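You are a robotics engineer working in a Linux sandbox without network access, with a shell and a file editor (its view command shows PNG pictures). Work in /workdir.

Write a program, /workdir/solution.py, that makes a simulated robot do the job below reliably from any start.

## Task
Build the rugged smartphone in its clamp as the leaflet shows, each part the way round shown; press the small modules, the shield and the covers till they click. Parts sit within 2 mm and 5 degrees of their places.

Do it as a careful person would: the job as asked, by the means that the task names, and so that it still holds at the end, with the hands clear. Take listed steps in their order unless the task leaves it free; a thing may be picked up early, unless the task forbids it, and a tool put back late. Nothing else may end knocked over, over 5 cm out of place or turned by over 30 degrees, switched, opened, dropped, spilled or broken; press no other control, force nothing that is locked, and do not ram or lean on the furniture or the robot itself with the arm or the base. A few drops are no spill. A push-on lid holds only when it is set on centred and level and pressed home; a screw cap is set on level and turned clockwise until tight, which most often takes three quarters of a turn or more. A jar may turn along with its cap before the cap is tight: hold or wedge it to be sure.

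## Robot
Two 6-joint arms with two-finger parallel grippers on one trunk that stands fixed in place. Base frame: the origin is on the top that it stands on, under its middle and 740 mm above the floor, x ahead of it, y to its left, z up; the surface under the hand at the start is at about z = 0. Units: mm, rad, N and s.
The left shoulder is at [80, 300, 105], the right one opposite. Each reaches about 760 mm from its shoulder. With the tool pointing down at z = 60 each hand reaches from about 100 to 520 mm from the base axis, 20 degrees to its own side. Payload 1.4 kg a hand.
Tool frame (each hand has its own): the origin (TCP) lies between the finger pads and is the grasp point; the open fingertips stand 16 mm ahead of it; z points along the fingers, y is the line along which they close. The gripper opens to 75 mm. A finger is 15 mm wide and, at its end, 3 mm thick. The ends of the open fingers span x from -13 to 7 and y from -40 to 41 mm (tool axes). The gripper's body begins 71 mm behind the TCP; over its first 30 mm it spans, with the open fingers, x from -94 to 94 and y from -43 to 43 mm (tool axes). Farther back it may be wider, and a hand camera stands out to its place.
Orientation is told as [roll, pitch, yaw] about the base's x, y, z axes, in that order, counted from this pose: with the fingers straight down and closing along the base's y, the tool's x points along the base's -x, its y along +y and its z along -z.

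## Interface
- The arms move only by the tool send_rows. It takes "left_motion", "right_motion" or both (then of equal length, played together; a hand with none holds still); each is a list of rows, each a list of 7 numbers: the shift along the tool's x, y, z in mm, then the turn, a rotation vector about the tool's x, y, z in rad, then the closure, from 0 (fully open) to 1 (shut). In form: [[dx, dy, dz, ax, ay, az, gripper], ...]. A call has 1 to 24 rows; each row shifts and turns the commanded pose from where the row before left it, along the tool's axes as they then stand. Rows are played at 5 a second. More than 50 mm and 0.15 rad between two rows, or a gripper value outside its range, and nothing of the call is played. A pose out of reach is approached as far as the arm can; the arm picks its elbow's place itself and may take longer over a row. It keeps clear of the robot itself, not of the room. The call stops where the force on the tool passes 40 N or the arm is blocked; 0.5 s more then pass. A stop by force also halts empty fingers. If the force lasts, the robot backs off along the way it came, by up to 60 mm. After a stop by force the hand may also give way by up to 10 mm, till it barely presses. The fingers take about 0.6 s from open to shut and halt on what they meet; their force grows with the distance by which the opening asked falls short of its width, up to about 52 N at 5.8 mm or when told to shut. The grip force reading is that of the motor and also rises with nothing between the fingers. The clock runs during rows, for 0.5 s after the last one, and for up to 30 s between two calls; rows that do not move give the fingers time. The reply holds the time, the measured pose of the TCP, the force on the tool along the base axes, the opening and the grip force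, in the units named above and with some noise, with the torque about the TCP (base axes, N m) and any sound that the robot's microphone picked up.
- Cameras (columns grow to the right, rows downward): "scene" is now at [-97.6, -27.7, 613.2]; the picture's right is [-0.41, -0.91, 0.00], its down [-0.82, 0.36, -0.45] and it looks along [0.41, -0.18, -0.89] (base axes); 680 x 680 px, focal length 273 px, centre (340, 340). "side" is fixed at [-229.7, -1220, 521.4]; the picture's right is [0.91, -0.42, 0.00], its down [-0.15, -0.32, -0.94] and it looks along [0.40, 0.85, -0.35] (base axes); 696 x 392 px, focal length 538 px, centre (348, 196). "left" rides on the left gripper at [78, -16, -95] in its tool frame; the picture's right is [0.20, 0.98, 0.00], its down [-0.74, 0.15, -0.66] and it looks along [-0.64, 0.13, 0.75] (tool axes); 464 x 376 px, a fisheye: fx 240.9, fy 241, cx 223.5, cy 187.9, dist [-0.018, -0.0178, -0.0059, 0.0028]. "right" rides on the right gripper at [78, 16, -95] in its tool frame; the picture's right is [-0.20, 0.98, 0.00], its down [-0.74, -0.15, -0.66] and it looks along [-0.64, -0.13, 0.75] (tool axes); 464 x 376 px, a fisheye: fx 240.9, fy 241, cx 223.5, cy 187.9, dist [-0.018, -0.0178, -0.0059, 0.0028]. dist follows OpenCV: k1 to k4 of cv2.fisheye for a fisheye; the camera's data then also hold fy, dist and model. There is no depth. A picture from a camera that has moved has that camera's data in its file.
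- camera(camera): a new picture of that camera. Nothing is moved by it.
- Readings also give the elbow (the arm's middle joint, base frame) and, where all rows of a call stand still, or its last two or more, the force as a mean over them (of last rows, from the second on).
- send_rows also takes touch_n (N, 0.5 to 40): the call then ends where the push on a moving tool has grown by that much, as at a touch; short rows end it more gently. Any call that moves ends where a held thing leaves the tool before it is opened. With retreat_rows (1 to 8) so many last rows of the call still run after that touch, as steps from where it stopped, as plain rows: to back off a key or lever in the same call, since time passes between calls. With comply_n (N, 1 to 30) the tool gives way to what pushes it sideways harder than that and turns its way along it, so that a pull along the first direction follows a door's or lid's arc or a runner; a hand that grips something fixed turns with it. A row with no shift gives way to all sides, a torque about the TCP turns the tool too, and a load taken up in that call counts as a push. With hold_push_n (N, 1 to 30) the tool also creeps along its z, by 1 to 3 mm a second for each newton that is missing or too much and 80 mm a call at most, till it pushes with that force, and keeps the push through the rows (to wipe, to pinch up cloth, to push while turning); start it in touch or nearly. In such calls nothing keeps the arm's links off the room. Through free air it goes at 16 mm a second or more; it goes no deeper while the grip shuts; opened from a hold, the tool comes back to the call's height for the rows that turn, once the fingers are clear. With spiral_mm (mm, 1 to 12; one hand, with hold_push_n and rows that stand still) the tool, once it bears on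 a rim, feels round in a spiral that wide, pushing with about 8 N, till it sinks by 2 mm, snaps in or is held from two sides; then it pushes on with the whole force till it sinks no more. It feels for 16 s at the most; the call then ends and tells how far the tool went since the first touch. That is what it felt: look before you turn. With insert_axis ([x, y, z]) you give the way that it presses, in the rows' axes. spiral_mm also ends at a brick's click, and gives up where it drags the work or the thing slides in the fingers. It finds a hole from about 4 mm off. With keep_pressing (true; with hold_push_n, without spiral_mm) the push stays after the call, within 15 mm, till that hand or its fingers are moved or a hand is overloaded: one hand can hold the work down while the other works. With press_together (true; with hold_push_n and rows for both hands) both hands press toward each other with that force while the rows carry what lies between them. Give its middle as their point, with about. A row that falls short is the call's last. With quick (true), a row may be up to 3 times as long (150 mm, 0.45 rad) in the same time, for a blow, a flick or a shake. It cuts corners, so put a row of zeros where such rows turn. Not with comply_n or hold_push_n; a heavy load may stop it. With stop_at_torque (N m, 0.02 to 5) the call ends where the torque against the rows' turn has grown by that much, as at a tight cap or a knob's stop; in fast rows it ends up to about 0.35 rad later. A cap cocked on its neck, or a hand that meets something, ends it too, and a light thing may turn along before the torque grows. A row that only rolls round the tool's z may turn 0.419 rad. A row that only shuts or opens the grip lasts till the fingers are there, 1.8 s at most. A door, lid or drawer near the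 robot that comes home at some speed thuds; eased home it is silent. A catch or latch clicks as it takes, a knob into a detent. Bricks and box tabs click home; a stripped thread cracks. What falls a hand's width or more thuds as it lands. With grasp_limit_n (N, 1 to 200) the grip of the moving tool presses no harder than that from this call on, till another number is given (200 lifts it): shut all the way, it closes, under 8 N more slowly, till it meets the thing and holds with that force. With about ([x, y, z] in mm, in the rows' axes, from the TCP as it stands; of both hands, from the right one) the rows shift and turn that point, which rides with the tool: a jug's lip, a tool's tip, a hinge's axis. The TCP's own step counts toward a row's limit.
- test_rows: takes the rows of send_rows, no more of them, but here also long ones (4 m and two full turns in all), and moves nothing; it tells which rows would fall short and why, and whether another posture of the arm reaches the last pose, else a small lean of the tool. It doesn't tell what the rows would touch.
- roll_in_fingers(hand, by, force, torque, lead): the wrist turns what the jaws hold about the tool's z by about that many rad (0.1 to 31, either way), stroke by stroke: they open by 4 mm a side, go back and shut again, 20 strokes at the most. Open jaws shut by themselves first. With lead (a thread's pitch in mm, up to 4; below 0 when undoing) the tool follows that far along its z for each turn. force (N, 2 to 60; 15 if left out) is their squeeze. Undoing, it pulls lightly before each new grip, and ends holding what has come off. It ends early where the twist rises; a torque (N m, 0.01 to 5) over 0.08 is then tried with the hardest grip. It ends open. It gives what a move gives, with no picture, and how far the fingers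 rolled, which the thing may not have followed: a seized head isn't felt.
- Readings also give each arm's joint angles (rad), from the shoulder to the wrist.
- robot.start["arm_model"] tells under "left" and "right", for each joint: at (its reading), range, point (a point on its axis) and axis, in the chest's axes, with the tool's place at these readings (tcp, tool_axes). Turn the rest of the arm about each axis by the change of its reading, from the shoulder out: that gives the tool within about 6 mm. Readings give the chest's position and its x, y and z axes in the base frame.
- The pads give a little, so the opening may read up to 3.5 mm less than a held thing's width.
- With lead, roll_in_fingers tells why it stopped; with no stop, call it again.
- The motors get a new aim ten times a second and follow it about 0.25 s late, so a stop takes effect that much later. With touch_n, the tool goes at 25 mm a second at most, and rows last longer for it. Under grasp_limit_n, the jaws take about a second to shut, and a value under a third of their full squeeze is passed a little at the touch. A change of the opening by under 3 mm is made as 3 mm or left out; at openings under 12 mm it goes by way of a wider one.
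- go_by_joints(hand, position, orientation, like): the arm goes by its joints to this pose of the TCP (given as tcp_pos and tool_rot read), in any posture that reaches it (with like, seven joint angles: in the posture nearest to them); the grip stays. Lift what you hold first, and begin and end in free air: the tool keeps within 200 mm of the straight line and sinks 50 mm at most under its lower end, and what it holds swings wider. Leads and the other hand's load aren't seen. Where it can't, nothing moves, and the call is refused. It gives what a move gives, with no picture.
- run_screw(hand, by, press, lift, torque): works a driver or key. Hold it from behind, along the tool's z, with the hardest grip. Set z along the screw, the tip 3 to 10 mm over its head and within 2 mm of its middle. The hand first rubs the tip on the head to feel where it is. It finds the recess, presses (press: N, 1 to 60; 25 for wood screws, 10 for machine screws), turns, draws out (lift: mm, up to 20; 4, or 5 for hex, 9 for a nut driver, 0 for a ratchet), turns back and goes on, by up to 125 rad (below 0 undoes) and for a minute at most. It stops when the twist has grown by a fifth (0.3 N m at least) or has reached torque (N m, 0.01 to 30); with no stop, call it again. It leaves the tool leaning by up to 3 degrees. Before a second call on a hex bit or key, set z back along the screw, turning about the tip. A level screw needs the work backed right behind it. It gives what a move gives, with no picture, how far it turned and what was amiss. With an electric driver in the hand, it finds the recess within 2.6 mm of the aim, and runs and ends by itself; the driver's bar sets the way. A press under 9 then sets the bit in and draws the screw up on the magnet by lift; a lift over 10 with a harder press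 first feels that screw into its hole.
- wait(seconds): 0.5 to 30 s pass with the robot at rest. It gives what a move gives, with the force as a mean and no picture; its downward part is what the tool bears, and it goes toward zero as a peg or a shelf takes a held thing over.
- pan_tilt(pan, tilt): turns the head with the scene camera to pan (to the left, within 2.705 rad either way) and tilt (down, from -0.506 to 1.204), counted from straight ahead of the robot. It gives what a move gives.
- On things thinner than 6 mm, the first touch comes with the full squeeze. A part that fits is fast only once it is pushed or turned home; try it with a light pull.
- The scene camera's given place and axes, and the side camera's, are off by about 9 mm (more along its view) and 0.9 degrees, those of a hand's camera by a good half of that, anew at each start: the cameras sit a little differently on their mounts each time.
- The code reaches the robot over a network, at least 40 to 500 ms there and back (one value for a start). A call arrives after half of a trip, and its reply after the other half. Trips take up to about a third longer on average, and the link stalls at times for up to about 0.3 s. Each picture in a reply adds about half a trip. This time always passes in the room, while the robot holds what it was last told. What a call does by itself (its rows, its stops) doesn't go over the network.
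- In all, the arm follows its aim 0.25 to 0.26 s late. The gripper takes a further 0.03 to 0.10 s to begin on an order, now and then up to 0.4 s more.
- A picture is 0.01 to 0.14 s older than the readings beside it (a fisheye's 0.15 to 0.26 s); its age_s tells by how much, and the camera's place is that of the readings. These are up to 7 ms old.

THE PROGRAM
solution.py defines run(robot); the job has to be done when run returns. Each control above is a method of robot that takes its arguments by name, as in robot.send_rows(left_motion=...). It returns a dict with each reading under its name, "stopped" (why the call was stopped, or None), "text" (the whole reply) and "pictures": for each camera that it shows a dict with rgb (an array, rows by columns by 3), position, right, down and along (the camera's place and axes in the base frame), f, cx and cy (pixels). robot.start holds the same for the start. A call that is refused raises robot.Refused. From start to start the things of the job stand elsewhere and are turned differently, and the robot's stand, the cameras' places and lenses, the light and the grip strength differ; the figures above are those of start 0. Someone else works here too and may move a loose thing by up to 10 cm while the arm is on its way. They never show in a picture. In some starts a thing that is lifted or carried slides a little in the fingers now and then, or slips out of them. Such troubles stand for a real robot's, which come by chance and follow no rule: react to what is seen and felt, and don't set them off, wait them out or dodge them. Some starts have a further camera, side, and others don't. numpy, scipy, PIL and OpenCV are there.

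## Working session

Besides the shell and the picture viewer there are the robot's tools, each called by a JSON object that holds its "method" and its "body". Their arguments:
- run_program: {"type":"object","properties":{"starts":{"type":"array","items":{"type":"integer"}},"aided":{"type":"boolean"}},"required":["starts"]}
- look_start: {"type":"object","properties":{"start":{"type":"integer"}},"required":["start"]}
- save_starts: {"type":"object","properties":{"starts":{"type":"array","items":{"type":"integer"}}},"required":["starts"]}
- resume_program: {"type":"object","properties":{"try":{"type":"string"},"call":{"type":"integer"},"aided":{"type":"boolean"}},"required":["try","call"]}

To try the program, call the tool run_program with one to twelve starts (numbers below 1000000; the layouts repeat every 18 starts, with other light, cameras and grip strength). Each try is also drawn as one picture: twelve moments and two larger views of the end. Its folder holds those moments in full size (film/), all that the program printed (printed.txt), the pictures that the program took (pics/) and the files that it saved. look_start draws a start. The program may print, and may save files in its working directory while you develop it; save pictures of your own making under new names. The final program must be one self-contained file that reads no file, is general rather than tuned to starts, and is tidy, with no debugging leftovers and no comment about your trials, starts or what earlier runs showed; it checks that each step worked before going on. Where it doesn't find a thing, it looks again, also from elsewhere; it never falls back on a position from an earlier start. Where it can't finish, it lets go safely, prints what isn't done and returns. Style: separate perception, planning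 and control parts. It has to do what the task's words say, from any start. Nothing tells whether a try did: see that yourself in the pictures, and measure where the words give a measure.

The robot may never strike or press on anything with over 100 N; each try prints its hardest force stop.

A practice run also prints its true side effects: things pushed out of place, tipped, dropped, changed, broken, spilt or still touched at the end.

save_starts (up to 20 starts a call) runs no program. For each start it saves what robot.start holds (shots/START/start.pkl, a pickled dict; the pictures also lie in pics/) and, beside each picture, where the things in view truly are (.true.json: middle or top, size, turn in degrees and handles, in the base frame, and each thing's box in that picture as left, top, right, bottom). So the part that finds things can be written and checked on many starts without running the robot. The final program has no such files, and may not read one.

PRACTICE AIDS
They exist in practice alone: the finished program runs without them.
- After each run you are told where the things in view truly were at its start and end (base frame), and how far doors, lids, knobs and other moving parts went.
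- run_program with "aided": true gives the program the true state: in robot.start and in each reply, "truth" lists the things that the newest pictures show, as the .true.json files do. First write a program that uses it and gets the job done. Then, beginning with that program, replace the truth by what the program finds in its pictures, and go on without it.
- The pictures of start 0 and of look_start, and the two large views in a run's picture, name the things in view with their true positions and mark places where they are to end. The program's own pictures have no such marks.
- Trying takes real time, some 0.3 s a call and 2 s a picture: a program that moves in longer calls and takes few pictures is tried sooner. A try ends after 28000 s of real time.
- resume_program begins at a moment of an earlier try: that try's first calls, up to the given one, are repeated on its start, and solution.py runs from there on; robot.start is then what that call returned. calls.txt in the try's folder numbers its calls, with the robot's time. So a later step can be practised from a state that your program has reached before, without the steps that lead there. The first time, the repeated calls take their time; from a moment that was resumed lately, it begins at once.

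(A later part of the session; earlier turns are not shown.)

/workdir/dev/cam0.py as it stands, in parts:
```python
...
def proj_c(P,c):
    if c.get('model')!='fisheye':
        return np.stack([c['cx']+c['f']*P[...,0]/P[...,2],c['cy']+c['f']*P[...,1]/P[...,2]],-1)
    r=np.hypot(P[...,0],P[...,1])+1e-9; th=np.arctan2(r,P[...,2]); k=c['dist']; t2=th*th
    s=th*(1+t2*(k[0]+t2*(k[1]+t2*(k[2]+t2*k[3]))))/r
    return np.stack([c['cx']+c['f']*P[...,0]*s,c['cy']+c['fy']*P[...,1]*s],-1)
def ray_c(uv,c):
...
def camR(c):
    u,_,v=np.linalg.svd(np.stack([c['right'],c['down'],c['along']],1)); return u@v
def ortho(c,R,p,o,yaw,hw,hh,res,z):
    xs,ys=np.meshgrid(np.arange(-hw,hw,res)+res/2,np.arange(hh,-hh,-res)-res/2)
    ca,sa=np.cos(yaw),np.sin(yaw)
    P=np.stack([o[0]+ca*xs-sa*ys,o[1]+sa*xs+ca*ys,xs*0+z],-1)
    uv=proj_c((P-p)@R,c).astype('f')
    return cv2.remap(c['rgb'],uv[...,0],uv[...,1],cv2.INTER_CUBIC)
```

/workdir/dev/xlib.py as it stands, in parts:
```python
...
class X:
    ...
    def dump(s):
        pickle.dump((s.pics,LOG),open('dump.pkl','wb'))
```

View /workdir/dev/v/z0.png

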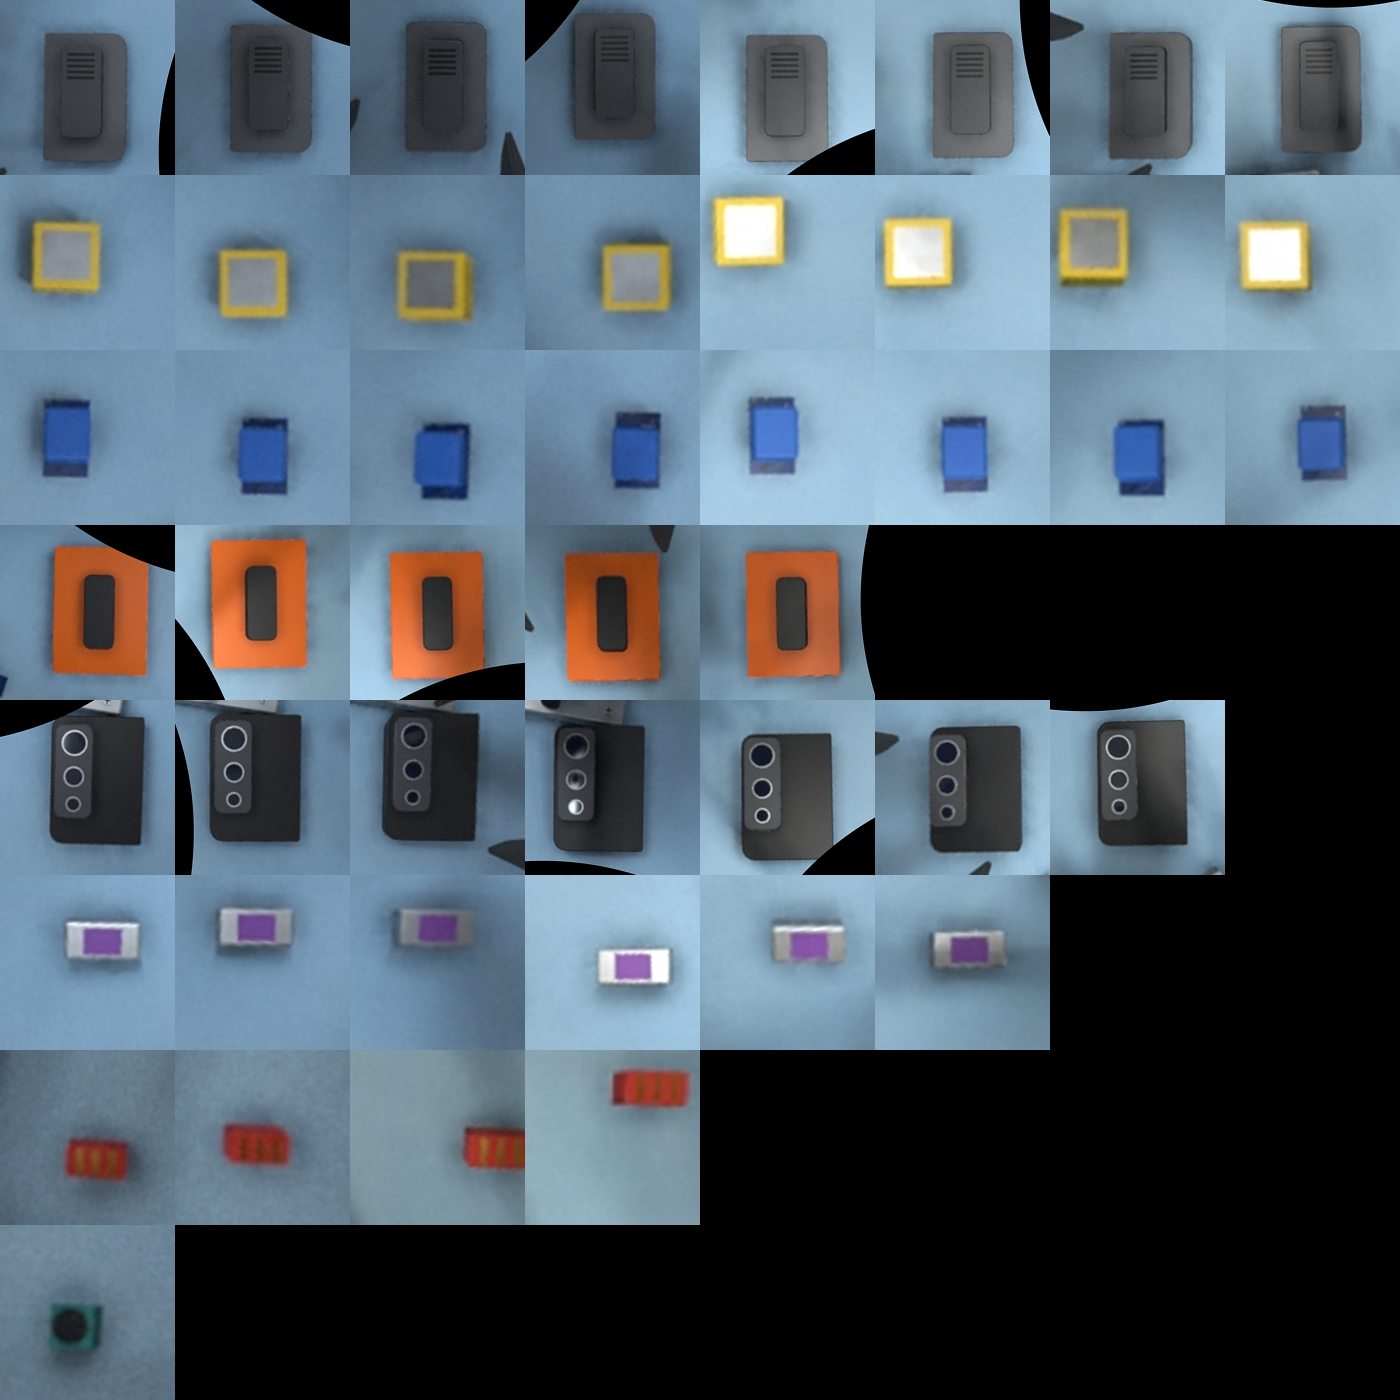

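View /workdir/dev/v/z1.png

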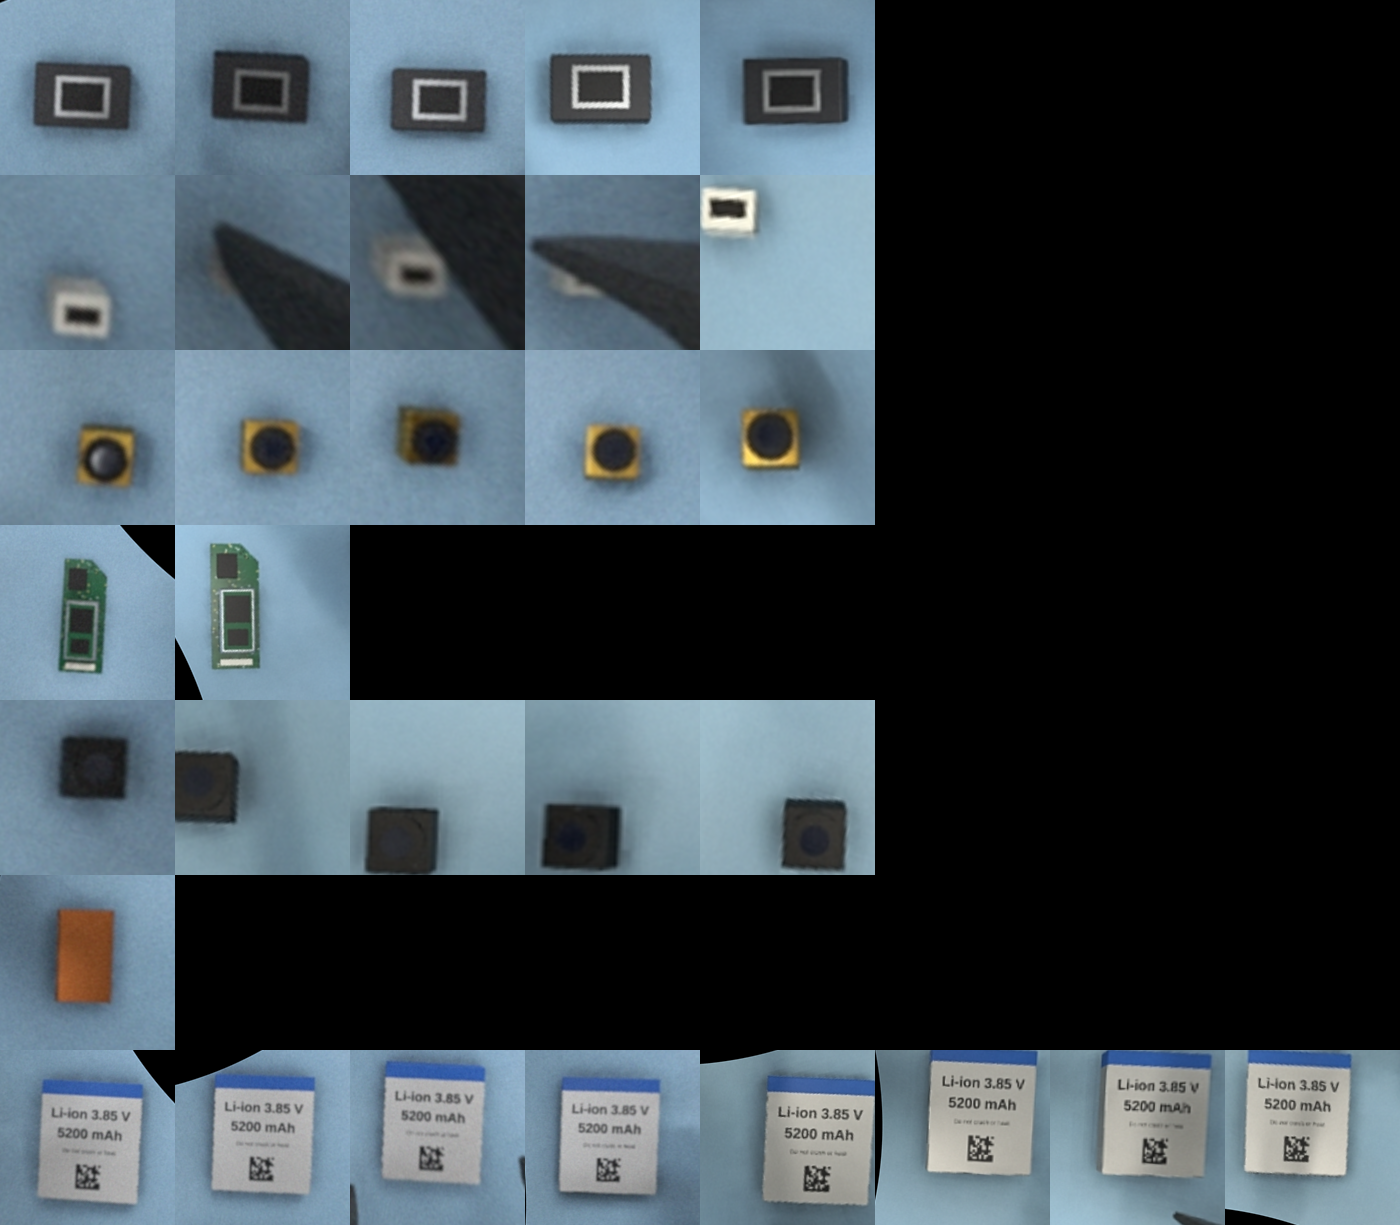

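```bash
cd /workdir; cat > dev/ba.py <<'E'
exec(open('dev/cam0.py').read())
from scipy.optimize import least_squares
from scipy.spatial.transform import Rotation as Rot
from scipy import ndimage as ndi
V=[]
for run in ('004_start1','005_start1'):
    p,L=pickle.load(open(f'runs/{run}/dump.pkl','rb'))
    for tag,h,r,last in p:
        if tag!='leaf': V.append((h,r['pictures'][h],last))
def blobs(c):
    a=c['rgb'].astype('f'); y=np.minimum(a[...,0],a[...,1]*1.15)-a[...,2]
    y=cv2.GaussianBlur(y,(0,0),0.7); y=y-cv2.medianBlur(np.clip(y+128,0,255).astype('u1'),13)+128.
    lab,n=ndi.label(y>14); out=[]
    for i,s in enumerate(ndi.find_objects(lab)):
        m=lab==i+1
        if 4<=m.sum()<90:
            m=ndi.binary_dilation(m); w=np.clip(y-4,0,None)*m; cy,cx=ndi.center_of_mass(w); out.append((cx,cy))
    return np.array(out)
if __name__=='__main__':
    h,c,_=V[3]; R=camR(c); uv=blobs(c); d=ray_c(uv,c)@R.T; P=c['position']+d*((15-c['position'][2])/d[:,2])[:,None]
    print(np.c_[-P[:,1],P[:,0]-285].round(1))
E
python3 dev/ba.py
```

```text
[[ 116.1 -169.1]
 [-155.3 -107.2]
 [ -97.4  -95.5]
 [-128.9  -55. ]
 [ 197.4 -149.1]
 [ -52.2  -52.3]
 [ -30.3  -52.7]
 [ 198.9 -131.9]
 [ -79.2  -39.3]
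 [ -60.2  -34.6]
 [ -43.3  -34.9]
 [-235.7  -31.2]
 [ 167.9  -93.8]
 [ -78.8  -23.1]
 [  44.9  -39.9]
 [ 110.7  -58.6]
 [  67.9  -41.3]
 [ -78.4   -5.8]
 [-140.8    5.7]
 [  43.9  -17.6]
 [ 211.4  -60.8]
 [  69.4  -20.2]
 [-146.1   15.1]
 [ -58.8    7.9]
 [ -42.4    7.4]
 [ -78.    15.2]
 [-126.4   30.6]
 [  55.5    8.5]
 [ 189.5   -3.1]
 [-213.    83.3]
 [-210.    99.1]
 [ -28.7   58.7]
 [ 114.8   38.1]
 [ -22.7   59.4]
 [ 185.9   46.1]
 [ 325.1   56.9]
 [-211.7  144.1]
 [-415.   305.2]
 [ 526.7  165. ]
 [-385.1  339.9]
 [ 263.2  196.6]
 [ -71.   214.6]
 [ -47.3  221.9]
 [ 236.4  261.6]
 [-517.7  841.2]
 [-528.   960.4]]
```

```bash
cd /workdir; cat >> dev/ba.py <<'E'
    M=np.array([[-78,15.2],[-78.4,-5.8],[-78.8,-23.1],[-79.2,-39.3],[55.5,8.5],[43.9,-17.6],[69.4,-20.2],[44.9,-39.9],[67.9,-41.3]])
    M-=M.mean(0); a=0.04; M=M@np.array([[np.cos(a),np.sin(a)],[-np.sin(a),np.cos(a)]]); M=np.c_[M,np.zeros(9)]
    W=Rot.from_euler('z',-np.pi/2).as_matrix(); obs=[]
    for i,(h,c,last) in enumerate(V):
        R=W.T@camR(c); p=W.T@(c['position']-[275,10,15]); uv=blobs(c)
        if len(uv)<6: continue
        d=ray_c(uv,c)@R.T; P=(p+d*(-p[2]/d[:,2])[:,None])[:,:2]
        best=(0,)
        for a in np.arange(-.1,.1,.02):
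          for sc in (0.92,0.96,1,1.04,1.08):
            Q=sc*M[:,:2]@np.array([[np.cos(a),np.sin(a)],[-np.sin(a),np.cos(a)]])
            for t in (P[:,None]-Q[None]).reshape(-1,2):
                if np.abs(t).max()>30: continue
                D=np.linalg.norm(Q[:,None]+t-P[None],axis=2); s=np.exp(-D.min(1)**2/18).sum()
                if s>best[0]: best=(s,D)
        if best[0]<6: continue
        D=best[1]; m=np.where(D.min(1)<5)[0]; u=uv[D.argmin(1)[m]]
        if len(m)<8 or np.linalg.norm(p)>260: continue
        obs.append((i,m,u,R,p))
    print(len(obs))
    def unpack(x): return np.c_[x[:18].reshape(9,2),np.zeros(9)],x[18:].reshape(-1,6)
    def res(x):
        Q,C=unpack(x); r=[(Q-M).ravel()*0.01]
        for (i,m,u,R,p),e in zip(obs,C):
            Rc=Rot.from_rotvec(e[:3]).as_matrix()@R
            r.append((proj_c((Q[m]-p-e[3:])@Rc,V[i][1])-u).ravel()); r.append(e*[1,1,1,.005,.005,.005])
        return np.concatenate(r)
    s=least_squares(res,np.r_[M[:,:2].ravel(),np.zeros(6*len(obs))],loss='soft_l1',f_scale=0.3,x_scale='jac')
    Q,C=unpack(s.x); print(Q.round(2)); out=[]
    for (i,m,u,R,p),e in zip(obs,C):
        Rc=Rot.from_rotvec(e[:3]).as_matrix()@R; r=proj_c((Q[m]-p-e[3:])@Rc,V[i][1])-u
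        print(i,V[i][0],len(m),r.std().round(2),p.round(0),np.degrees(e[:3]).round(1),e[3:].round(1)); out.append((V[i],Rc,p+e[3:]))
    pickle.dump((Q,out),open('dev/ba.pkl','wb'))
E
python3 dev/ba.py | tail -50
```

```text
 [ -58.8    7.9]
 [ -42.4    7.4]
 [ -78.    15.2]
 [-126.4   30.6]
 [  55.5    8.5]
 [ 189.5   -3.1]
 [-213.    83.3]
 [-210.    99.1]
 [ -28.7   58.7]
 [ 114.8   38.1]
 [ -22.7   59.4]
 [ 185.9   46.1]
 [ 325.1   56.9]
 [-211.7  144.1]
 [-415.   305.2]
 [ 526.7  165. ]
 [-385.1  339.9]
 [ 263.2  196.6]
 [ -71.   214.6]
 [ -47.3  221.9]
 [ 236.4  261.6]
 [-517.7  841.2]
 [-528.   960.4]]
17
[[-67.55  29.07   0.  ]
 [-67.84   8.83   0.  ]
 [-68.04  -7.74   0.  ]
 [-68.24 -23.21   0.  ]
 [ 60.95  24.42   0.  ]
 [ 50.16  -1.4    0.  ]
 [ 75.    -3.75   0.  ]
 [ 50.94 -23.07   0.  ]
 [ 73.69 -24.36   0.  ]]
0 right 9 0.06 [ 44. -55. 191.] [ 0.7 -1.8  0.1] [-4.8  2.4 -3. ]
1 right 9 0.04 [ 44. -35. 138.] [ 0.6 -1.7  0.1] [-3.8  3.8 -4.9]
2 right 9 0.07 [ 45. -34. 155.] [ 0.8 -1.2  0.5] [-3.8  3.  -5.6]
3 right 9 0.18 [ -5. -39. 154.] [ 0.6 -1.2  0.3] [-5.1  5.4 -6. ]
4 right 9 0.07 [110.  -7. 134.] [ 1.2 -1.2 -0.1] [-6.5  9.9 -2.8]
5 right 9 0.07 [ 90.  -7. 137.] [ 1.5 -1.2 -0. ] [-7.2  9.6 -2.6]
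8 right 9 0.1 [ 46. -54. 171.] [ 0.7 -1.7 -0.2] [-3.6  3.4 -4.1]
9 left 9 0.06 [-24. -54. 192.] [-1.2 -0.8  1.7] [-12.5   4.4  11.2]
10 left 9 0.09 [-24. -33. 138.] [-0.8 -1.   1.7] [-13.1   4.2   8.5]
11 left 9 0.06 [-24. -31. 155.] [-0.6 -0.7  2. ] [-12.7   7.9   8.2]
12 left 9 0.08 [ 26. -36. 153.] [-0.3 -0.5  2.1] [-11.1   6.7   8. ]
13 left 9 0.07 [-88.  -6. 133.] [-2.1 -1.1  2. ] [-17.1   6.    3.1]
14 left 9 0.09 [-68.  -6. 135.] [-2.1 -1.1  1.9] [-16.9   6.1   3.2]
17 left 9 0.05 [-23. -53. 170.] [-1.2 -0.8  2. ] [-13.    5.1  10.4]
35 right 9 0.18 [  50. -137.  128.] [ 1.  -1.3  0.3] [-2.4  1.6 -7.3]
36 right 8 0.09 [  90. -133.  129.] [ 1.5 -1.4 -0.2] [-6.5  5.1 -3.9]
43 left 9 0.1 [ -42. -124.  127.] [-0.9 -0.9  0.8] [-16.1  -0.    8.4]
```

```bash
cd /workdir; cat > dev/t.py <<'E'
exec(open('dev/cam0.py').read())
Q,out=pickle.load(open('dev/ba.pkl','rb'))
def mosaic(z,res=0.2,hw=125,hh=52,sel=None):
    A=[]
    for k,((h,c,l),R,p) in enumerate(out):
        if sel and k not in sel: continue
        A.append(ortho(c,R,p,[2,0.5],-0.0132,hw,hh,res,z))
    return np.array(A)
A=mosaic(0,0.125,88,44,sel=[1,2,3,4,5,6,8,9,10,11,12])
m=np.median(A,0); m=np.clip((m-30)*2.0,0,255).astype('u1')[...,::-1].copy()
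for x in range(-80,90,10):
    u=int((x+88)*8); cv2.line(m,(u,0),(u,12),(0,255,255),1); cv2.putText(m,str(x),(u+2,22),0,0.4,(0,255,255),1)
for y in range(-40,50,10):
    v=int((44-y)*8); cv2.line(m,(0,v),(12,v),(0,255,255),1); cv2.putText(m,str(y),(14,v),0,0.4,(0,255,255),1)
zs=np.arange(-16,12,0.5); C=[]
for z in zs:
    A=mosaic(z,0.355).astype('f').mean(-1)
    A=np.array([cv2.GaussianBlur(a,(0,0),1)-cv2.GaussianBlur(a,(0,0),4) for a in A])
    C.append(cv2.GaussianBlur(np.median(A,0)**2,(0,0),3))
C=np.array(C); Z=zs[C.argmax(0)]; col=cv2.applyColorMap(((Z+16)/28*255).astype('u1'),cv2.COLORMAP_TURBO); col=(col*np.clip(C.max(0)/3,0,1)[...,None]).astype('u1')
col=cv2.resize(col,(1408,586))
for i,z in enumerate(range(-16,13,2)):
    cc=cv2.applyColorMap(np.uint8([[(z+16)/28*255]]),cv2.COLORMAP_TURBO)[0,0].tolist(); cv2.rectangle(col,(i*60,0),(i*60+60,18),cc,-1); cv2.putText(col,str(z),(i*60+10,14),0,0.5,(255,255,255),1)
cv2.imwrite('dev/v/z0.png',np.vstack([m,col]))
a=0.0132; print(((Q[:,:2]-[2,0.5])@np.array([[np.cos(a),np.sin(a)],[-np.sin(a),np.cos(a)]])).round(2).tolist())
E
python3 dev/t.py
```

```text
[[-69.92, 27.65], [-69.94, 7.41], [-69.92, -9.16], [-69.92, -24.64], [58.63, 24.7], [48.18, -1.26], [73.05, -3.29], [49.24, -22.93], [72.01, -23.92]]
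```

View /workdir/dev/v/z0.png

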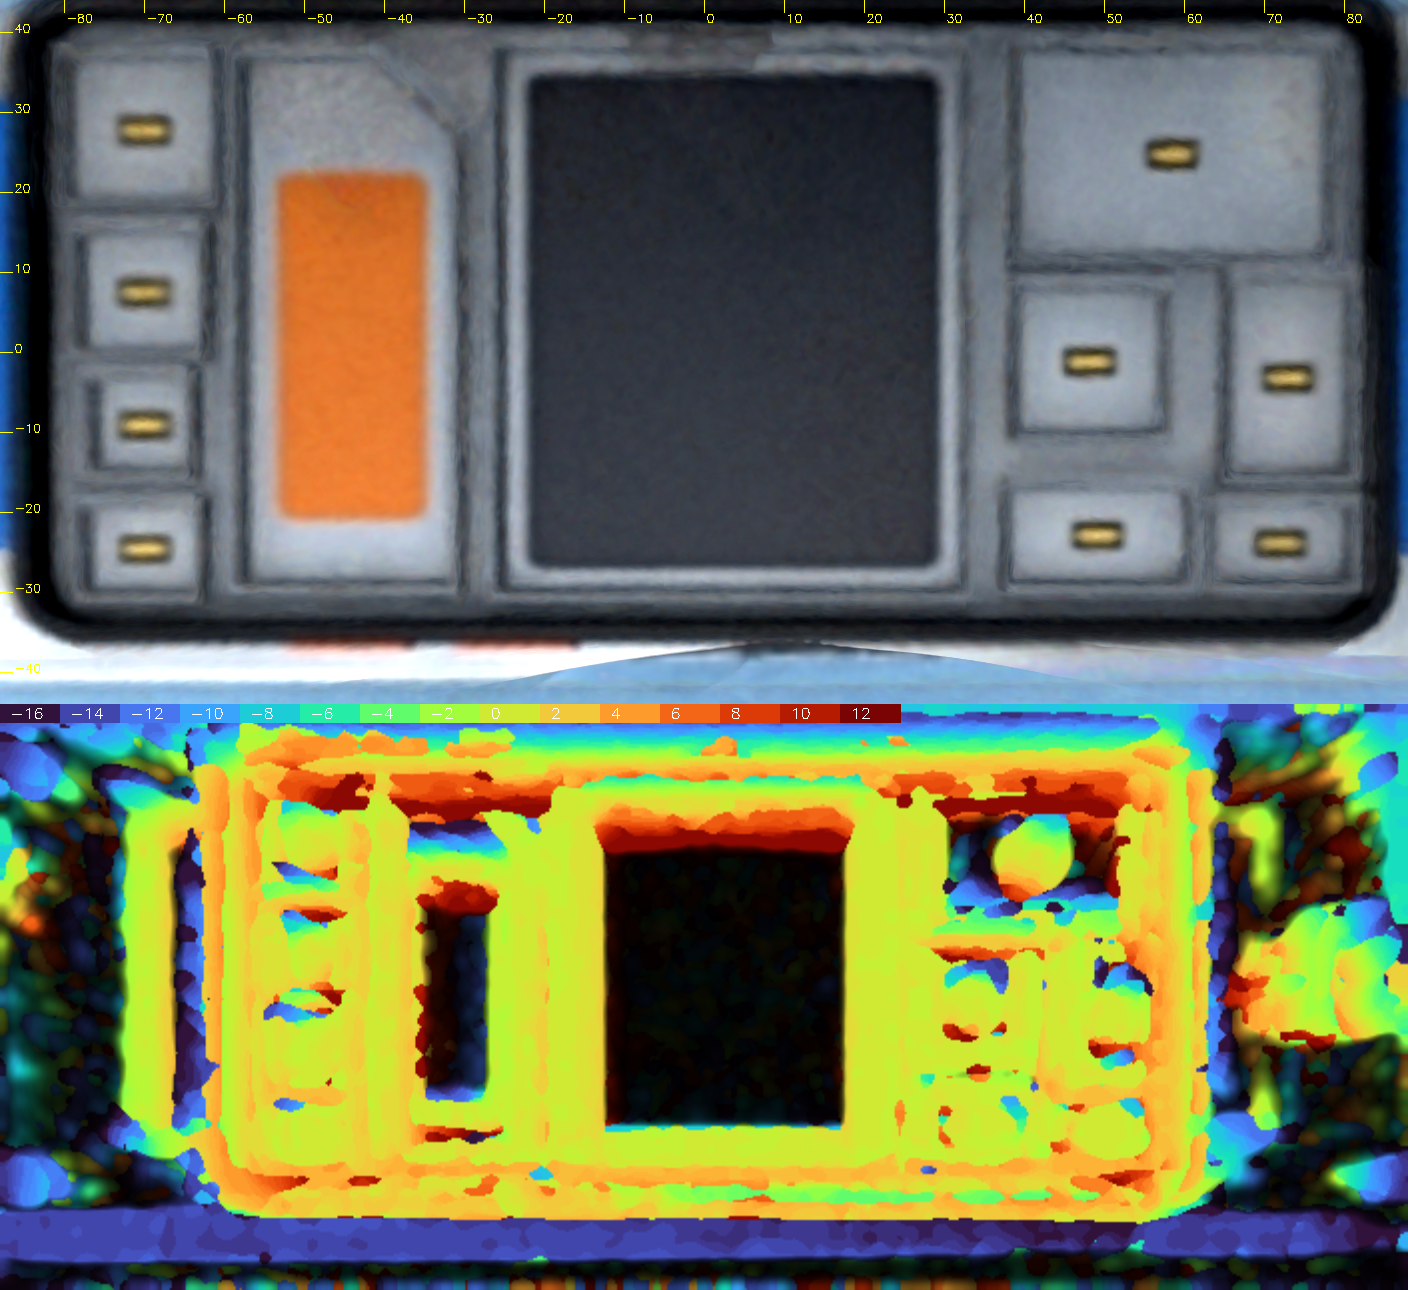

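```bash
mkdir -p /workdir/src; cd /workdir; cat > src/a_geometry.py <<'E'
import itertools
import re

import cv2
import numpy as np
from scipy import ndimage
from scipy.spatial import ConvexHull

# ======================================================================================
# Geometry. Poses are 4 x 4 matrices, twists are [shift in mm, rotation vector in rad].
# ======================================================================================

DEG = np.pi / 180
DOWN = np.diag([-1.0, 1.0, -1.0])


def rotation(vector):
    return cv2.Rodrigues(np.asarray(vector, float))[0]


def rotation_vector(matrix):
    skew = 0.5 * np.array([matrix[2, 1] - matrix[1, 2], matrix[0, 2] - matrix[2, 0], matrix[1, 0] - matrix[0, 1]])
    sine, cosine = np.linalg.norm(skew), 0.5 * (np.trace(matrix) - 1)
    if cosine < -0.9:
        return cv2.Rodrigues(np.ascontiguousarray(matrix))[0].ravel()
    return skew * (np.arctan2(sine, cosine) / sine if sine > 1e-12 else 1.0)


def pose(position=(0, 0, 0), axes=np.eye(3)):
    result = np.eye(4)
    result[:3, :3], result[:3, 3] = axes, position
    return result


def flat_pose(x, y, yaw=0.0, z=0.0):
    return pose((x, y, z), rotation((0, 0, yaw)))


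def from_twist(twist):
    return pose(twist[:3], rotation(twist[3:]))


def to_twist(matrix):
    return np.concatenate([matrix[:3, 3], rotation_vector(matrix[:3, :3])])


def inverse(matrix):
    return pose(-matrix[:3, :3].T @ matrix[:3, 3], matrix[:3, :3].T)


def moved(matrix, points):
    return np.asarray(points) @ matrix[:3, :3].T + matrix[:3, 3]


def shifted(matrix, shift):
    return pose(matrix[:3, 3] + shift, matrix[:3, :3])


def yaw_of(matrix):
    return np.arctan2(matrix[1, 0], matrix[0, 0])


def wrapped(angle, period=2 * np.pi):
    return (angle + period / 2) % period - period / 2


def orthonormal(matrix):
    u, _, v = np.linalg.svd(matrix)
    return u @ v


def unit(vectors):
    return vectors / np.maximum(np.linalg.norm(vectors, axis=-1, keepdims=True), 1e-12)


def rectangle(width, depth, x=0.0, y=0.0, radius=0.0):
    """Outline of a rectangle, with rounded corners if a radius is given."""
    points = []
    for quarter, (sx, sy) in enumerate(((1, 1), (-1, 1), (-1, -1), (1, -1))):
        for angle in (quarter + np.linspace(0, 1, 4 if radius else 1)) * np.pi / 2:
            points.append((x + sx * (width / 2 - radius) + radius * np.cos(angle),
                           y + sy * (depth / 2 - radius) + radius * np.sin(angle)))
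    return np.array(points)


def circle(diameter, x=0.0, y=0.0, corners=12):
    angles = (np.arange(corners) + 0.5) * 2 * np.pi / corners
    radius = diameter / (1 + np.cos(np.pi / corners))
    return np.stack([x + radius * np.cos(angles), y + radius * np.sin(angles)], 1)


def prism(outline, bottom, top):
    return np.array([(x, y, z) for z in (bottom, top) for x, y in outline], float)


E
cat > src/c_vision.py <<'E'
# ======================================================================================
# Perception: cameras, ray casting of the shapes, and fitting a shape to a picture
# ======================================================================================


class Picture:
    """One picture with its lens model and the camera pose that came with it."""

    def __init__(self, data):
        self.rgb = np.asarray(data["rgb"], np.float32)
        self.focal = np.array([data["f"], data.get("fy", data["f"])])
        self.centre = np.array([data["cx"], data["cy"]])
        self.dist = np.asarray(data["dist"]) if data.get("model") == "fisheye" else None
        self.pose = pose(data["position"], orthonormal(np.stack([data["right"], data["down"], data["along"]], 1)))
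        self.size = np.array(self.rgb.shape[1::-1])
        self.table_colour = TABLE.copy()

    def _stretch(self, angle):
        k, square = self.dist, angle * angle
        return 1 + square * (k[0] + square * (k[1] + square * (k[2] + square * k[3])))

    def project(self, points):
        """Pixels of points given in the camera's frame."""
        if self.dist is None:
            return self.centre + self.focal * points[..., :2] / np.maximum(points[..., 2:], 1e-3)
        radius = np.hypot(points[..., :1], points[..., 1:2]) + 1e-9
        angle = np.minimum(np.arctan2(radius, points[..., 2:]), 1.4)
        return self.centre + self.focal * points[..., :2] * (angle * self._stretch(angle) / radius)

    def rays(self, pixels):
        """Unit directions of pixels in the camera's frame."""
        plane = (pixels - self.centre) / self.focal
        if self.dist is None:
            return unit(np.concatenate([plane, np.ones_like(plane[..., :1])], -1))
        radius = np.hypot(plane[..., :1], plane[..., 1:]) + 1e-9
        angle = radius
        for _ in range(6):
            angle = np.minimum(radius / self._stretch(angle), 1.4)
        return np.concatenate([plane * np.sin(angle) / radius, np.cos(angle)], -1)

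    def inside(self, pixels, margin=1.0):
        result = np.all((pixels >= margin) & (pixels <= self.size - 1 - margin), -1)
        if self.dist is not None:
            result &= np.linalg.norm((pixels - self.centre) / self.focal, axis=-1) < 0.97 - margin / self.focal[0]
        return result

    def sample(self, pixels):
        """Colours at a two-dimensional array of pixel positions."""
        return cv2.remap(self.rgb, pixels.astype(np.float32), None, cv2.INTER_CUBIC, borderMode=cv2.BORDER_REPLICATE)

    def paint(self, colours):
        """The colours that surfaces are expected to have under this picture's light."""
        return np.minimum(colours * (self.table_colour / TABLE), 255).astype(np.float32)


class Shape:
    """A rigid thing made of convex solids, each given as (corner points, colour[, whether its edges are seen])."""

    def __init__(self, solids):
        planes, colours, edges, sides, self.spans, centres, radii = [], [], [], [], [], [], []
        for points, colour, *traced in solids:
            hull, first = ConvexHull(points), len(planes)
            _, keep, face = np.unique(hull.equations.round(3) + 0.0, axis=0, return_index=True, return_inverse=True)
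            face, decal = face.ravel(), np.ptp(points[:, 2]) < 0.25
            for plane in hull.equations[keep]:
                planes.append(plane)
                colours.append(np.array(colour, float) * (1.0 if decal else 0.68 + 0.32 * abs(plane[2])))
            for a, triangle in enumerate(hull.simplices if all(traced) else ()):
                for corner, b in enumerate(hull.neighbors[a]):
                    ends = points[np.delete(triangle, corner)]
                    if a < b and face[a] != face[b] and not (decal and ends[:, 2].min() < points[:, 2].max()):
                        edges.append(ends)
                        sides.append((first + face[a], first + face[b]))
            self.spans.append((first, len(planes)))
            centres.append(0.5 * (points.min(0) + points.max(0)))
            radii.append(np.linalg.norm(points - centres[-1], axis=1).max())
        self.planes, self.colours = np.array(planes), np.array(colours)
        self.edges, self.sides = np.array(edges).reshape(-1, 2, 3), np.array(sides, int).reshape(-1, 2)
        self.centres, self.radii = np.array(centres), np.array(radii)
        self.corners = np.concatenate([solid[0] for solid in solids])

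    def cast(self, placement, rays):
        """Index of the face that each ray from the camera meets first (or -1), and one over its distance."""
        eye = inverse(placement)[:3, 3]
        local = np.ascontiguousarray((rays @ placement[:3, :3]).T, np.float32)
        height = self.planes[:, :3] @ eye + self.planes[:, 3]
        scaled = (-self.planes[:, :3] / np.where(np.abs(height) < 1e-6, 1e-6, height)[:, None]).astype(np.float32)
        distance = np.linalg.norm(self.centres - eye, axis=1)
        cone = np.where(distance > self.radii, np.sqrt(np.maximum(1 - (self.radii / distance) ** 2, 0)), -1)
        near = unit(self.centres - eye).astype(np.float32) @ local > cone[:, None] - 1e-5
        faces, nearness = np.full(len(rays), -1), np.zeros(len(rays), np.float32)
        for solid in np.flatnonzero(near.any(1)):
            first, last = self.spans[solid]
            front = height[first:last] > 0
            if not front.any():
                continue
            index = np.flatnonzero(near[solid])
            reach = scaled[first:last] @ local[:, index]
            entry = reach[front]
            closest = entry.min(0)
            hit = (closest > reach[~front].max(0)) & (closest > nearness[index])
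            faces[index[hit]] = first + np.flatnonzero(front)[entry[:, hit].argmin(0)]
            nearness[index[hit]] = closest[hit]
        return faces, nearness


def cast(bodies, rays):
    """Face labels of rays through bodies [(shape, pose in the camera's frame)] and each label's colour.

    Label 0 is the table, then follow the faces of the bodies in their order."""
    flat = rays.reshape(-1, 3)
    labels, nearest, colours = np.zeros(len(flat), int), np.zeros(len(flat), np.float32), [TABLE[None]]
    for shape, placement in bodies:
        faces, nearness = shape.cast(placement, flat)
        closer = nearness > nearest
        labels[closer], nearest[closer] = faces[closer] + sum(map(len, colours)), nearness[closer]
        colours.append(shape.colours)
    return labels.reshape(rays.shape[:-1]), np.concatenate(colours)


STEP = 0.5
PROFILE = (np.arange(20) - 9.5) * STEP
BLUR = np.exp(-0.5 * ((PROFILE[3:-3, None] - PROFILE) / 0.85) ** 2).astype(np.float32)
BLUR /= BLUR.sum(1, keepdims=True)
OPPONENT = np.array([[0.58, 0.58, 0.58], [1.0, -1.0, 0.0], [0.58, 0.58, -1.15]], np.float32)


class Edges:
    """Short colour profiles across the visible edges of a shape, as predicted and as found in a picture."""

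    def __init__(self, picture, shape, placement, others, limit=600):
        self.picture = picture
        eye = inverse(placement)[:3, 3]
        facing = (shape.planes[:, :3] @ eye + shape.planes[:, 3] > 0)[shape.sides].any(1)
        ends, sides = shape.edges[facing], shape.sides[facing]
        length = np.linalg.norm(np.diff(picture.project(moved(placement, ends)), axis=1)[:, 0], axis=1)
        counts = np.round(length / max(1.2, length.sum() / (1.6 * limit)) + 0.2).astype(int)
        edge = np.repeat(np.arange(len(ends)), counts)
        along = (np.arange(len(edge)) - np.repeat(np.cumsum(counts) - counts, counts) + 0.5) / counts[edge]
        direction = ends[edge, 1] - ends[edge, 0]
        points = ends[edge, 0] + along[:, None] * direction
        pixels = picture.project(moved(placement, points))
        tangents = unit(picture.project(moved(placement, points + 0.05 * unit(direction))) - pixels)
        normals = tangents[:, ::-1] * (1, -1)
        bodies = [(shape, placement)] + list(others)
        beside, _ = cast(bodies, picture.rays(pixels[:, None] + normals[:, None] * PROFILE[9:11, None]))
        seen = (beside[:, :, None] == sides[edge][:, None] + 1).any((1, 2)) & (beside[:, 0] != beside[:, 1])
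        seen &= picture.inside(pixels, 4) & (beside <= len(shape.planes)).any(1)
        self.points, self.pixels, self.normals = points[seen], pixels[seen], normals[seen]
        self.spacing = float(np.mean(length[edge] / counts[edge])) if len(edge) else 1.0
        self.labels, colours = cast(bodies, picture.rays(self._across(PROFILE)))
        self.nominal = picture.paint(colours)
        self.colours = self.nominal.copy()

    def _across(self, offsets):
        return self.pixels[:, None] + self.normals[:, None] * offsets[:, None]

    def observed(self, margin):
        """The picture's profiles, longer than the predicted ones by a margin of steps at each end."""
        places = self._across((np.arange(len(BLUR) + 2 * margin) - (len(BLUR) - 1) / 2 - margin) * STEP)
        tangents = self.normals[:, None, ::-1] * (1, -1) * min(0.4 * self.spacing, 1.5)
        return (self.picture.sample(places - tangents) + self.picture.sample(places + tangents)) / 2

    def predicted(self):
        return BLUR @ self.colours[self.labels]

    def adapt_colours(self):
        """Let each face take the colour that it has in the picture; faces that hardly show keep their own."""
        labels, count = self.labels.ravel(), len(self.colours)
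        weight = np.bincount(labels, np.tile(BLUR.sum(0), len(self.labels)), count)[:, None]
        observed = self.observed(0)
        for _ in range(8):
            error = (BLUR.T @ (observed - self.predicted())).reshape(-1, 3)
            pull = np.stack([np.bincount(labels, error[:, channel], count) for channel in range(3)], 1)
            self.colours += (1.3 * (pull + 0.5 * (self.nominal - self.colours)) / (weight + 1)).astype(np.float32)
            np.clip(self.colours, 0, 255, out=self.colours)

    def match(self, reach):
        """Shifts along the normals, how well each profile matches at each shift (up to 1), and its contrast."""
        margin = int(np.ceil(reach / STEP))
        window = np.hanning(len(BLUR) + 1)[1:-1, None].astype(np.float32) ** 0.5
        wanted = np.diff(self.predicted() @ OPPONENT.T, axis=1) * window
        found = np.diff(self.observed(margin) @ OPPONENT.T, axis=1)
        found = np.lib.stride_tricks.sliding_window_view(found, len(window), 1) * window[:, 0]
        contrast = np.sqrt((wanted ** 2).sum((1, 2)))
        energy = np.sqrt((found ** 2).sum((2, 3)) + 16 + 0.04 * contrast[:, None] ** 2)
        score = np.einsum("nkc,nsck->ns", wanted, found) / energy / (contrast[:, None] + 1e-3)
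        return np.arange(-margin, margin + 1) * STEP, score, contrast

    def jacobian(self, placement):
        """How far each edge point moves along its normal for a twist of the shape in its own frame."""
        gradient = np.stack([((self.picture.project(moved(placement, self.points + 0.01 * axis)) - self.pixels)
                              * self.normals).sum(1) / 0.01 for axis in np.eye(3)], 1)
        return np.concatenate([gradient, np.cross(self.points, gradient)], 1)


class Fit:
    """A shape's pose in the camera's frame, refined from a guess with the given spread (a twist's covariance).

    information and pull are the picture's own normal equations for a twist from the pose found; support is the
    share of the shape's visible edges that were found where they belong."""

    def __init__(self, picture, shape, guess, spread, others=(), reaches=(4, 2, 1.5), limit=600):
        prior = np.linalg.inv(np.diag(np.square(spread)) if np.ndim(spread) == 1 else spread)
        self.pose, self.support, self.count, self.edges = guess, 0.0, 0, None
        self.information, self.pull = np.zeros((6, 6)), np.zeros(6)
        for reach in reaches:
            edges = Edges(picture, shape, self.pose, others, limit)
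            if len(edges.points) < 12:
                self.support = 0.0
                return
            if reach <= 2:
                edges.adapt_colours()
            step = self._solve(edges, reach, prior, to_twist(inverse(guess) @ self.pose))
            self.pose, self.edges, self.count = self.pose @ from_twist(step), edges, len(edges.points)

    def _solve(self, edges, reach, prior, offset):
        shifts, score, contrast = edges.match(reach + 1)
        jacobian = edges.jacobian(self.pose)
        strength = contrast ** 2 / (contrast ** 2 + 12.0 ** 2)
        left, middle, right = score[:, :-2], score[:, 1:-1], score[:, 2:]
        peaks = (middle >= left) & (middle > right) & (middle > 0.3)
        places = shifts[1:-1] + STEP * np.where(peaks, 0.5 * (left - right) / np.minimum(left + right - 2 * middle, -1e-6), 0)
        quality = np.where(peaks, middle ** 4, 0)
        trust = strength * min(edges.spacing, 4.0) / 1.2 ** 2
        step = np.zeros(6)
        for width in np.r_[np.geomspace(max(0.7 * reach, 0.5), 0.5, 8), 0.5, 0.5]:
            share = quality * np.exp(-0.5 * ((places - (jacobian @ step)[:, None]) / width) ** 2)
            total = share.sum(1)
            target = (share * places).sum(1) / (total + 1e-9)
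            belief = total / (total + 0.15)
            self.information = jacobian.T @ (jacobian * (trust * belief)[:, None])
            pull = jacobian.T @ (trust * belief * target)
            step = np.linalg.solve(self.information + prior, pull - prior @ offset)
        self.pull = pull - self.information @ step
        self.support = float((strength * belief).sum() / (strength.sum() + 1e-9))
        return step


E
cat > src/b_shapes.py <<'E'
# ======================================================================================
# What the things look like. Each thing's frame has its origin in the middle of its foot;
# x runs along the phone toward its speaker end and y away from the robot, as in the leaflet.
# ======================================================================================

TABLE = np.array([112.0, 148.0, 178.0])
FLOOR = 19.0


def block(width, depth, bottom, top, colour, x=0.0, y=0.0, radius=0.0):
    return prism(rectangle(width, depth, x, y, radius), bottom, top), colour


def label(width, depth, height, colour, x=0.0, y=0.0, radius=0.0):
    return block(width, depth, height - 0.1, height, colour, x, y, radius)


def disc(diameter, bottom, top, colour, x=0.0, y=0.0):
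    return prism(circle(diameter, x, y), bottom, top), colour


E
cat > dev/lib.py <<'E'
import pickle,sys,os,time,glob
for f in sorted(glob.glob('/workdir/src/[a-y]_*.py')): exec(compile(open(f).read(),f,'exec'))
np.set_printoptions(precision=2,suppress=True,linewidth=200)
def render(pic,bodies,box,S=3,colours=None):
    x0,y0,x1,y1=box
    u,v=np.meshgrid(x0-0.5+(np.arange((x1-x0)*S)+0.5)/S,y0-0.5+(np.arange((y1-y0)*S)+0.5)/S)
    px=np.stack([u,v],-1); lab,col=cast(bodies,pic.rays(px))
    return lab,(pic.paint(col) if colours is None else colours),pic.sample(px)
def bbox(pic,shape,T,m=6):
    uv=pic.project(moved(T,shape.corners)); a=np.maximum(uv.min(0)-m,0).astype(int); b=np.minimum(uv.max(0)+m,pic.size).astype(int); return (*a,*b)
def overlay(pic,bodies,box,S=3,gain=1.3,flip=True):
    lab,col,real=render(pic,bodies,box,S)
    e=(lab!=np.roll(lab,1,0))|(lab!=np.roll(lab,1,1)); o=np.clip(real*gain,0,255); o2=o.copy(); o2[e]=0.5*o2[e]+0.5*np.array([255,255,0])
    f=(lambda a:a[::-1,::-1,::-1].astype('u1')) if flip else (lambda a:a[...,::-1].astype('u1'))
    return f(o),f(o2),f(np.clip(col[lab]*gain,0,255))
def tile(ims,n,size=None):
    if size: ims=[cv2.resize(a,None,fx=min(size[0]/a.shape[1],size[1]/a.shape[0]),fy=min(size[0]/a.shape[1],size[1]/a.shape[0]),interpolation=cv2.INTER_AREA) for a in ims]
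    H=max(a.shape[0] for a in ims);W=max(a.shape[1] for a in ims); r=(len(ims)+n-1)//n; o=np.zeros((r*H,n*W,3),'u1')
    for i,a in enumerate(ims): o[i//n*H:i//n*H+a.shape[0],i%n*W:i%n*W+a.shape[1]]=a
    return o
def save(im,n='z0'): cv2.imwrite(f'/workdir/dev/v/{n}.png',im)
E
cat > dev/t.py <<'E'
exec(open('dev/lib.py').read())
exec(open('dev/cam0.py').read())
Q,out=pickle.load(open('dev/ba.pkl','rb'))
# camera poses in the nominal phone frame
A=flat_pose(2,0.5,-0.0132); C=[]
for (h,c,l),R,p in out:
    T=inverse(A)@pose(p,R); T[:3,3]=(T[:3,3]-[0.53,3.7,0])/1.036; C.append(T)
def mosaic(z,res,hw,hh):
    return np.median([ortho(o[0][1],T[:3,:3],T[:3,3],[0,0],0,hw,hh,res,z) for o,T in zip(out,C)],0)
ims=[]
for z in (-1.5,-13.5):
    m=np.clip(mosaic(z,0.2,135,56)*1.3,0,255).astype('u1')[...,::-1].copy()
    for x in range(-130,140,10):
        u=int((x+135)*5); cv2.line(m,(u,0),(u,12),(0,0,255),1); cv2.putText(m,str(x),(u+2,22),0,0.4,(0,0,255),1)
    for y in range(-50,60,10):
        v=int((56-y)*5); cv2.line(m,(0,v),(12,v),(0,0,255),1); cv2.putText(m,str(y),(14,v),0,0.4,(0,0,255),1)
    ims.append(m)
save(np.vstack(ims)); pickle.dump([(o[0],T) for o,T in zip(out,C)],open('dev/ba2.pkl','wb'))
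E
python3 dev/t.py
```

```text
(no output)
```

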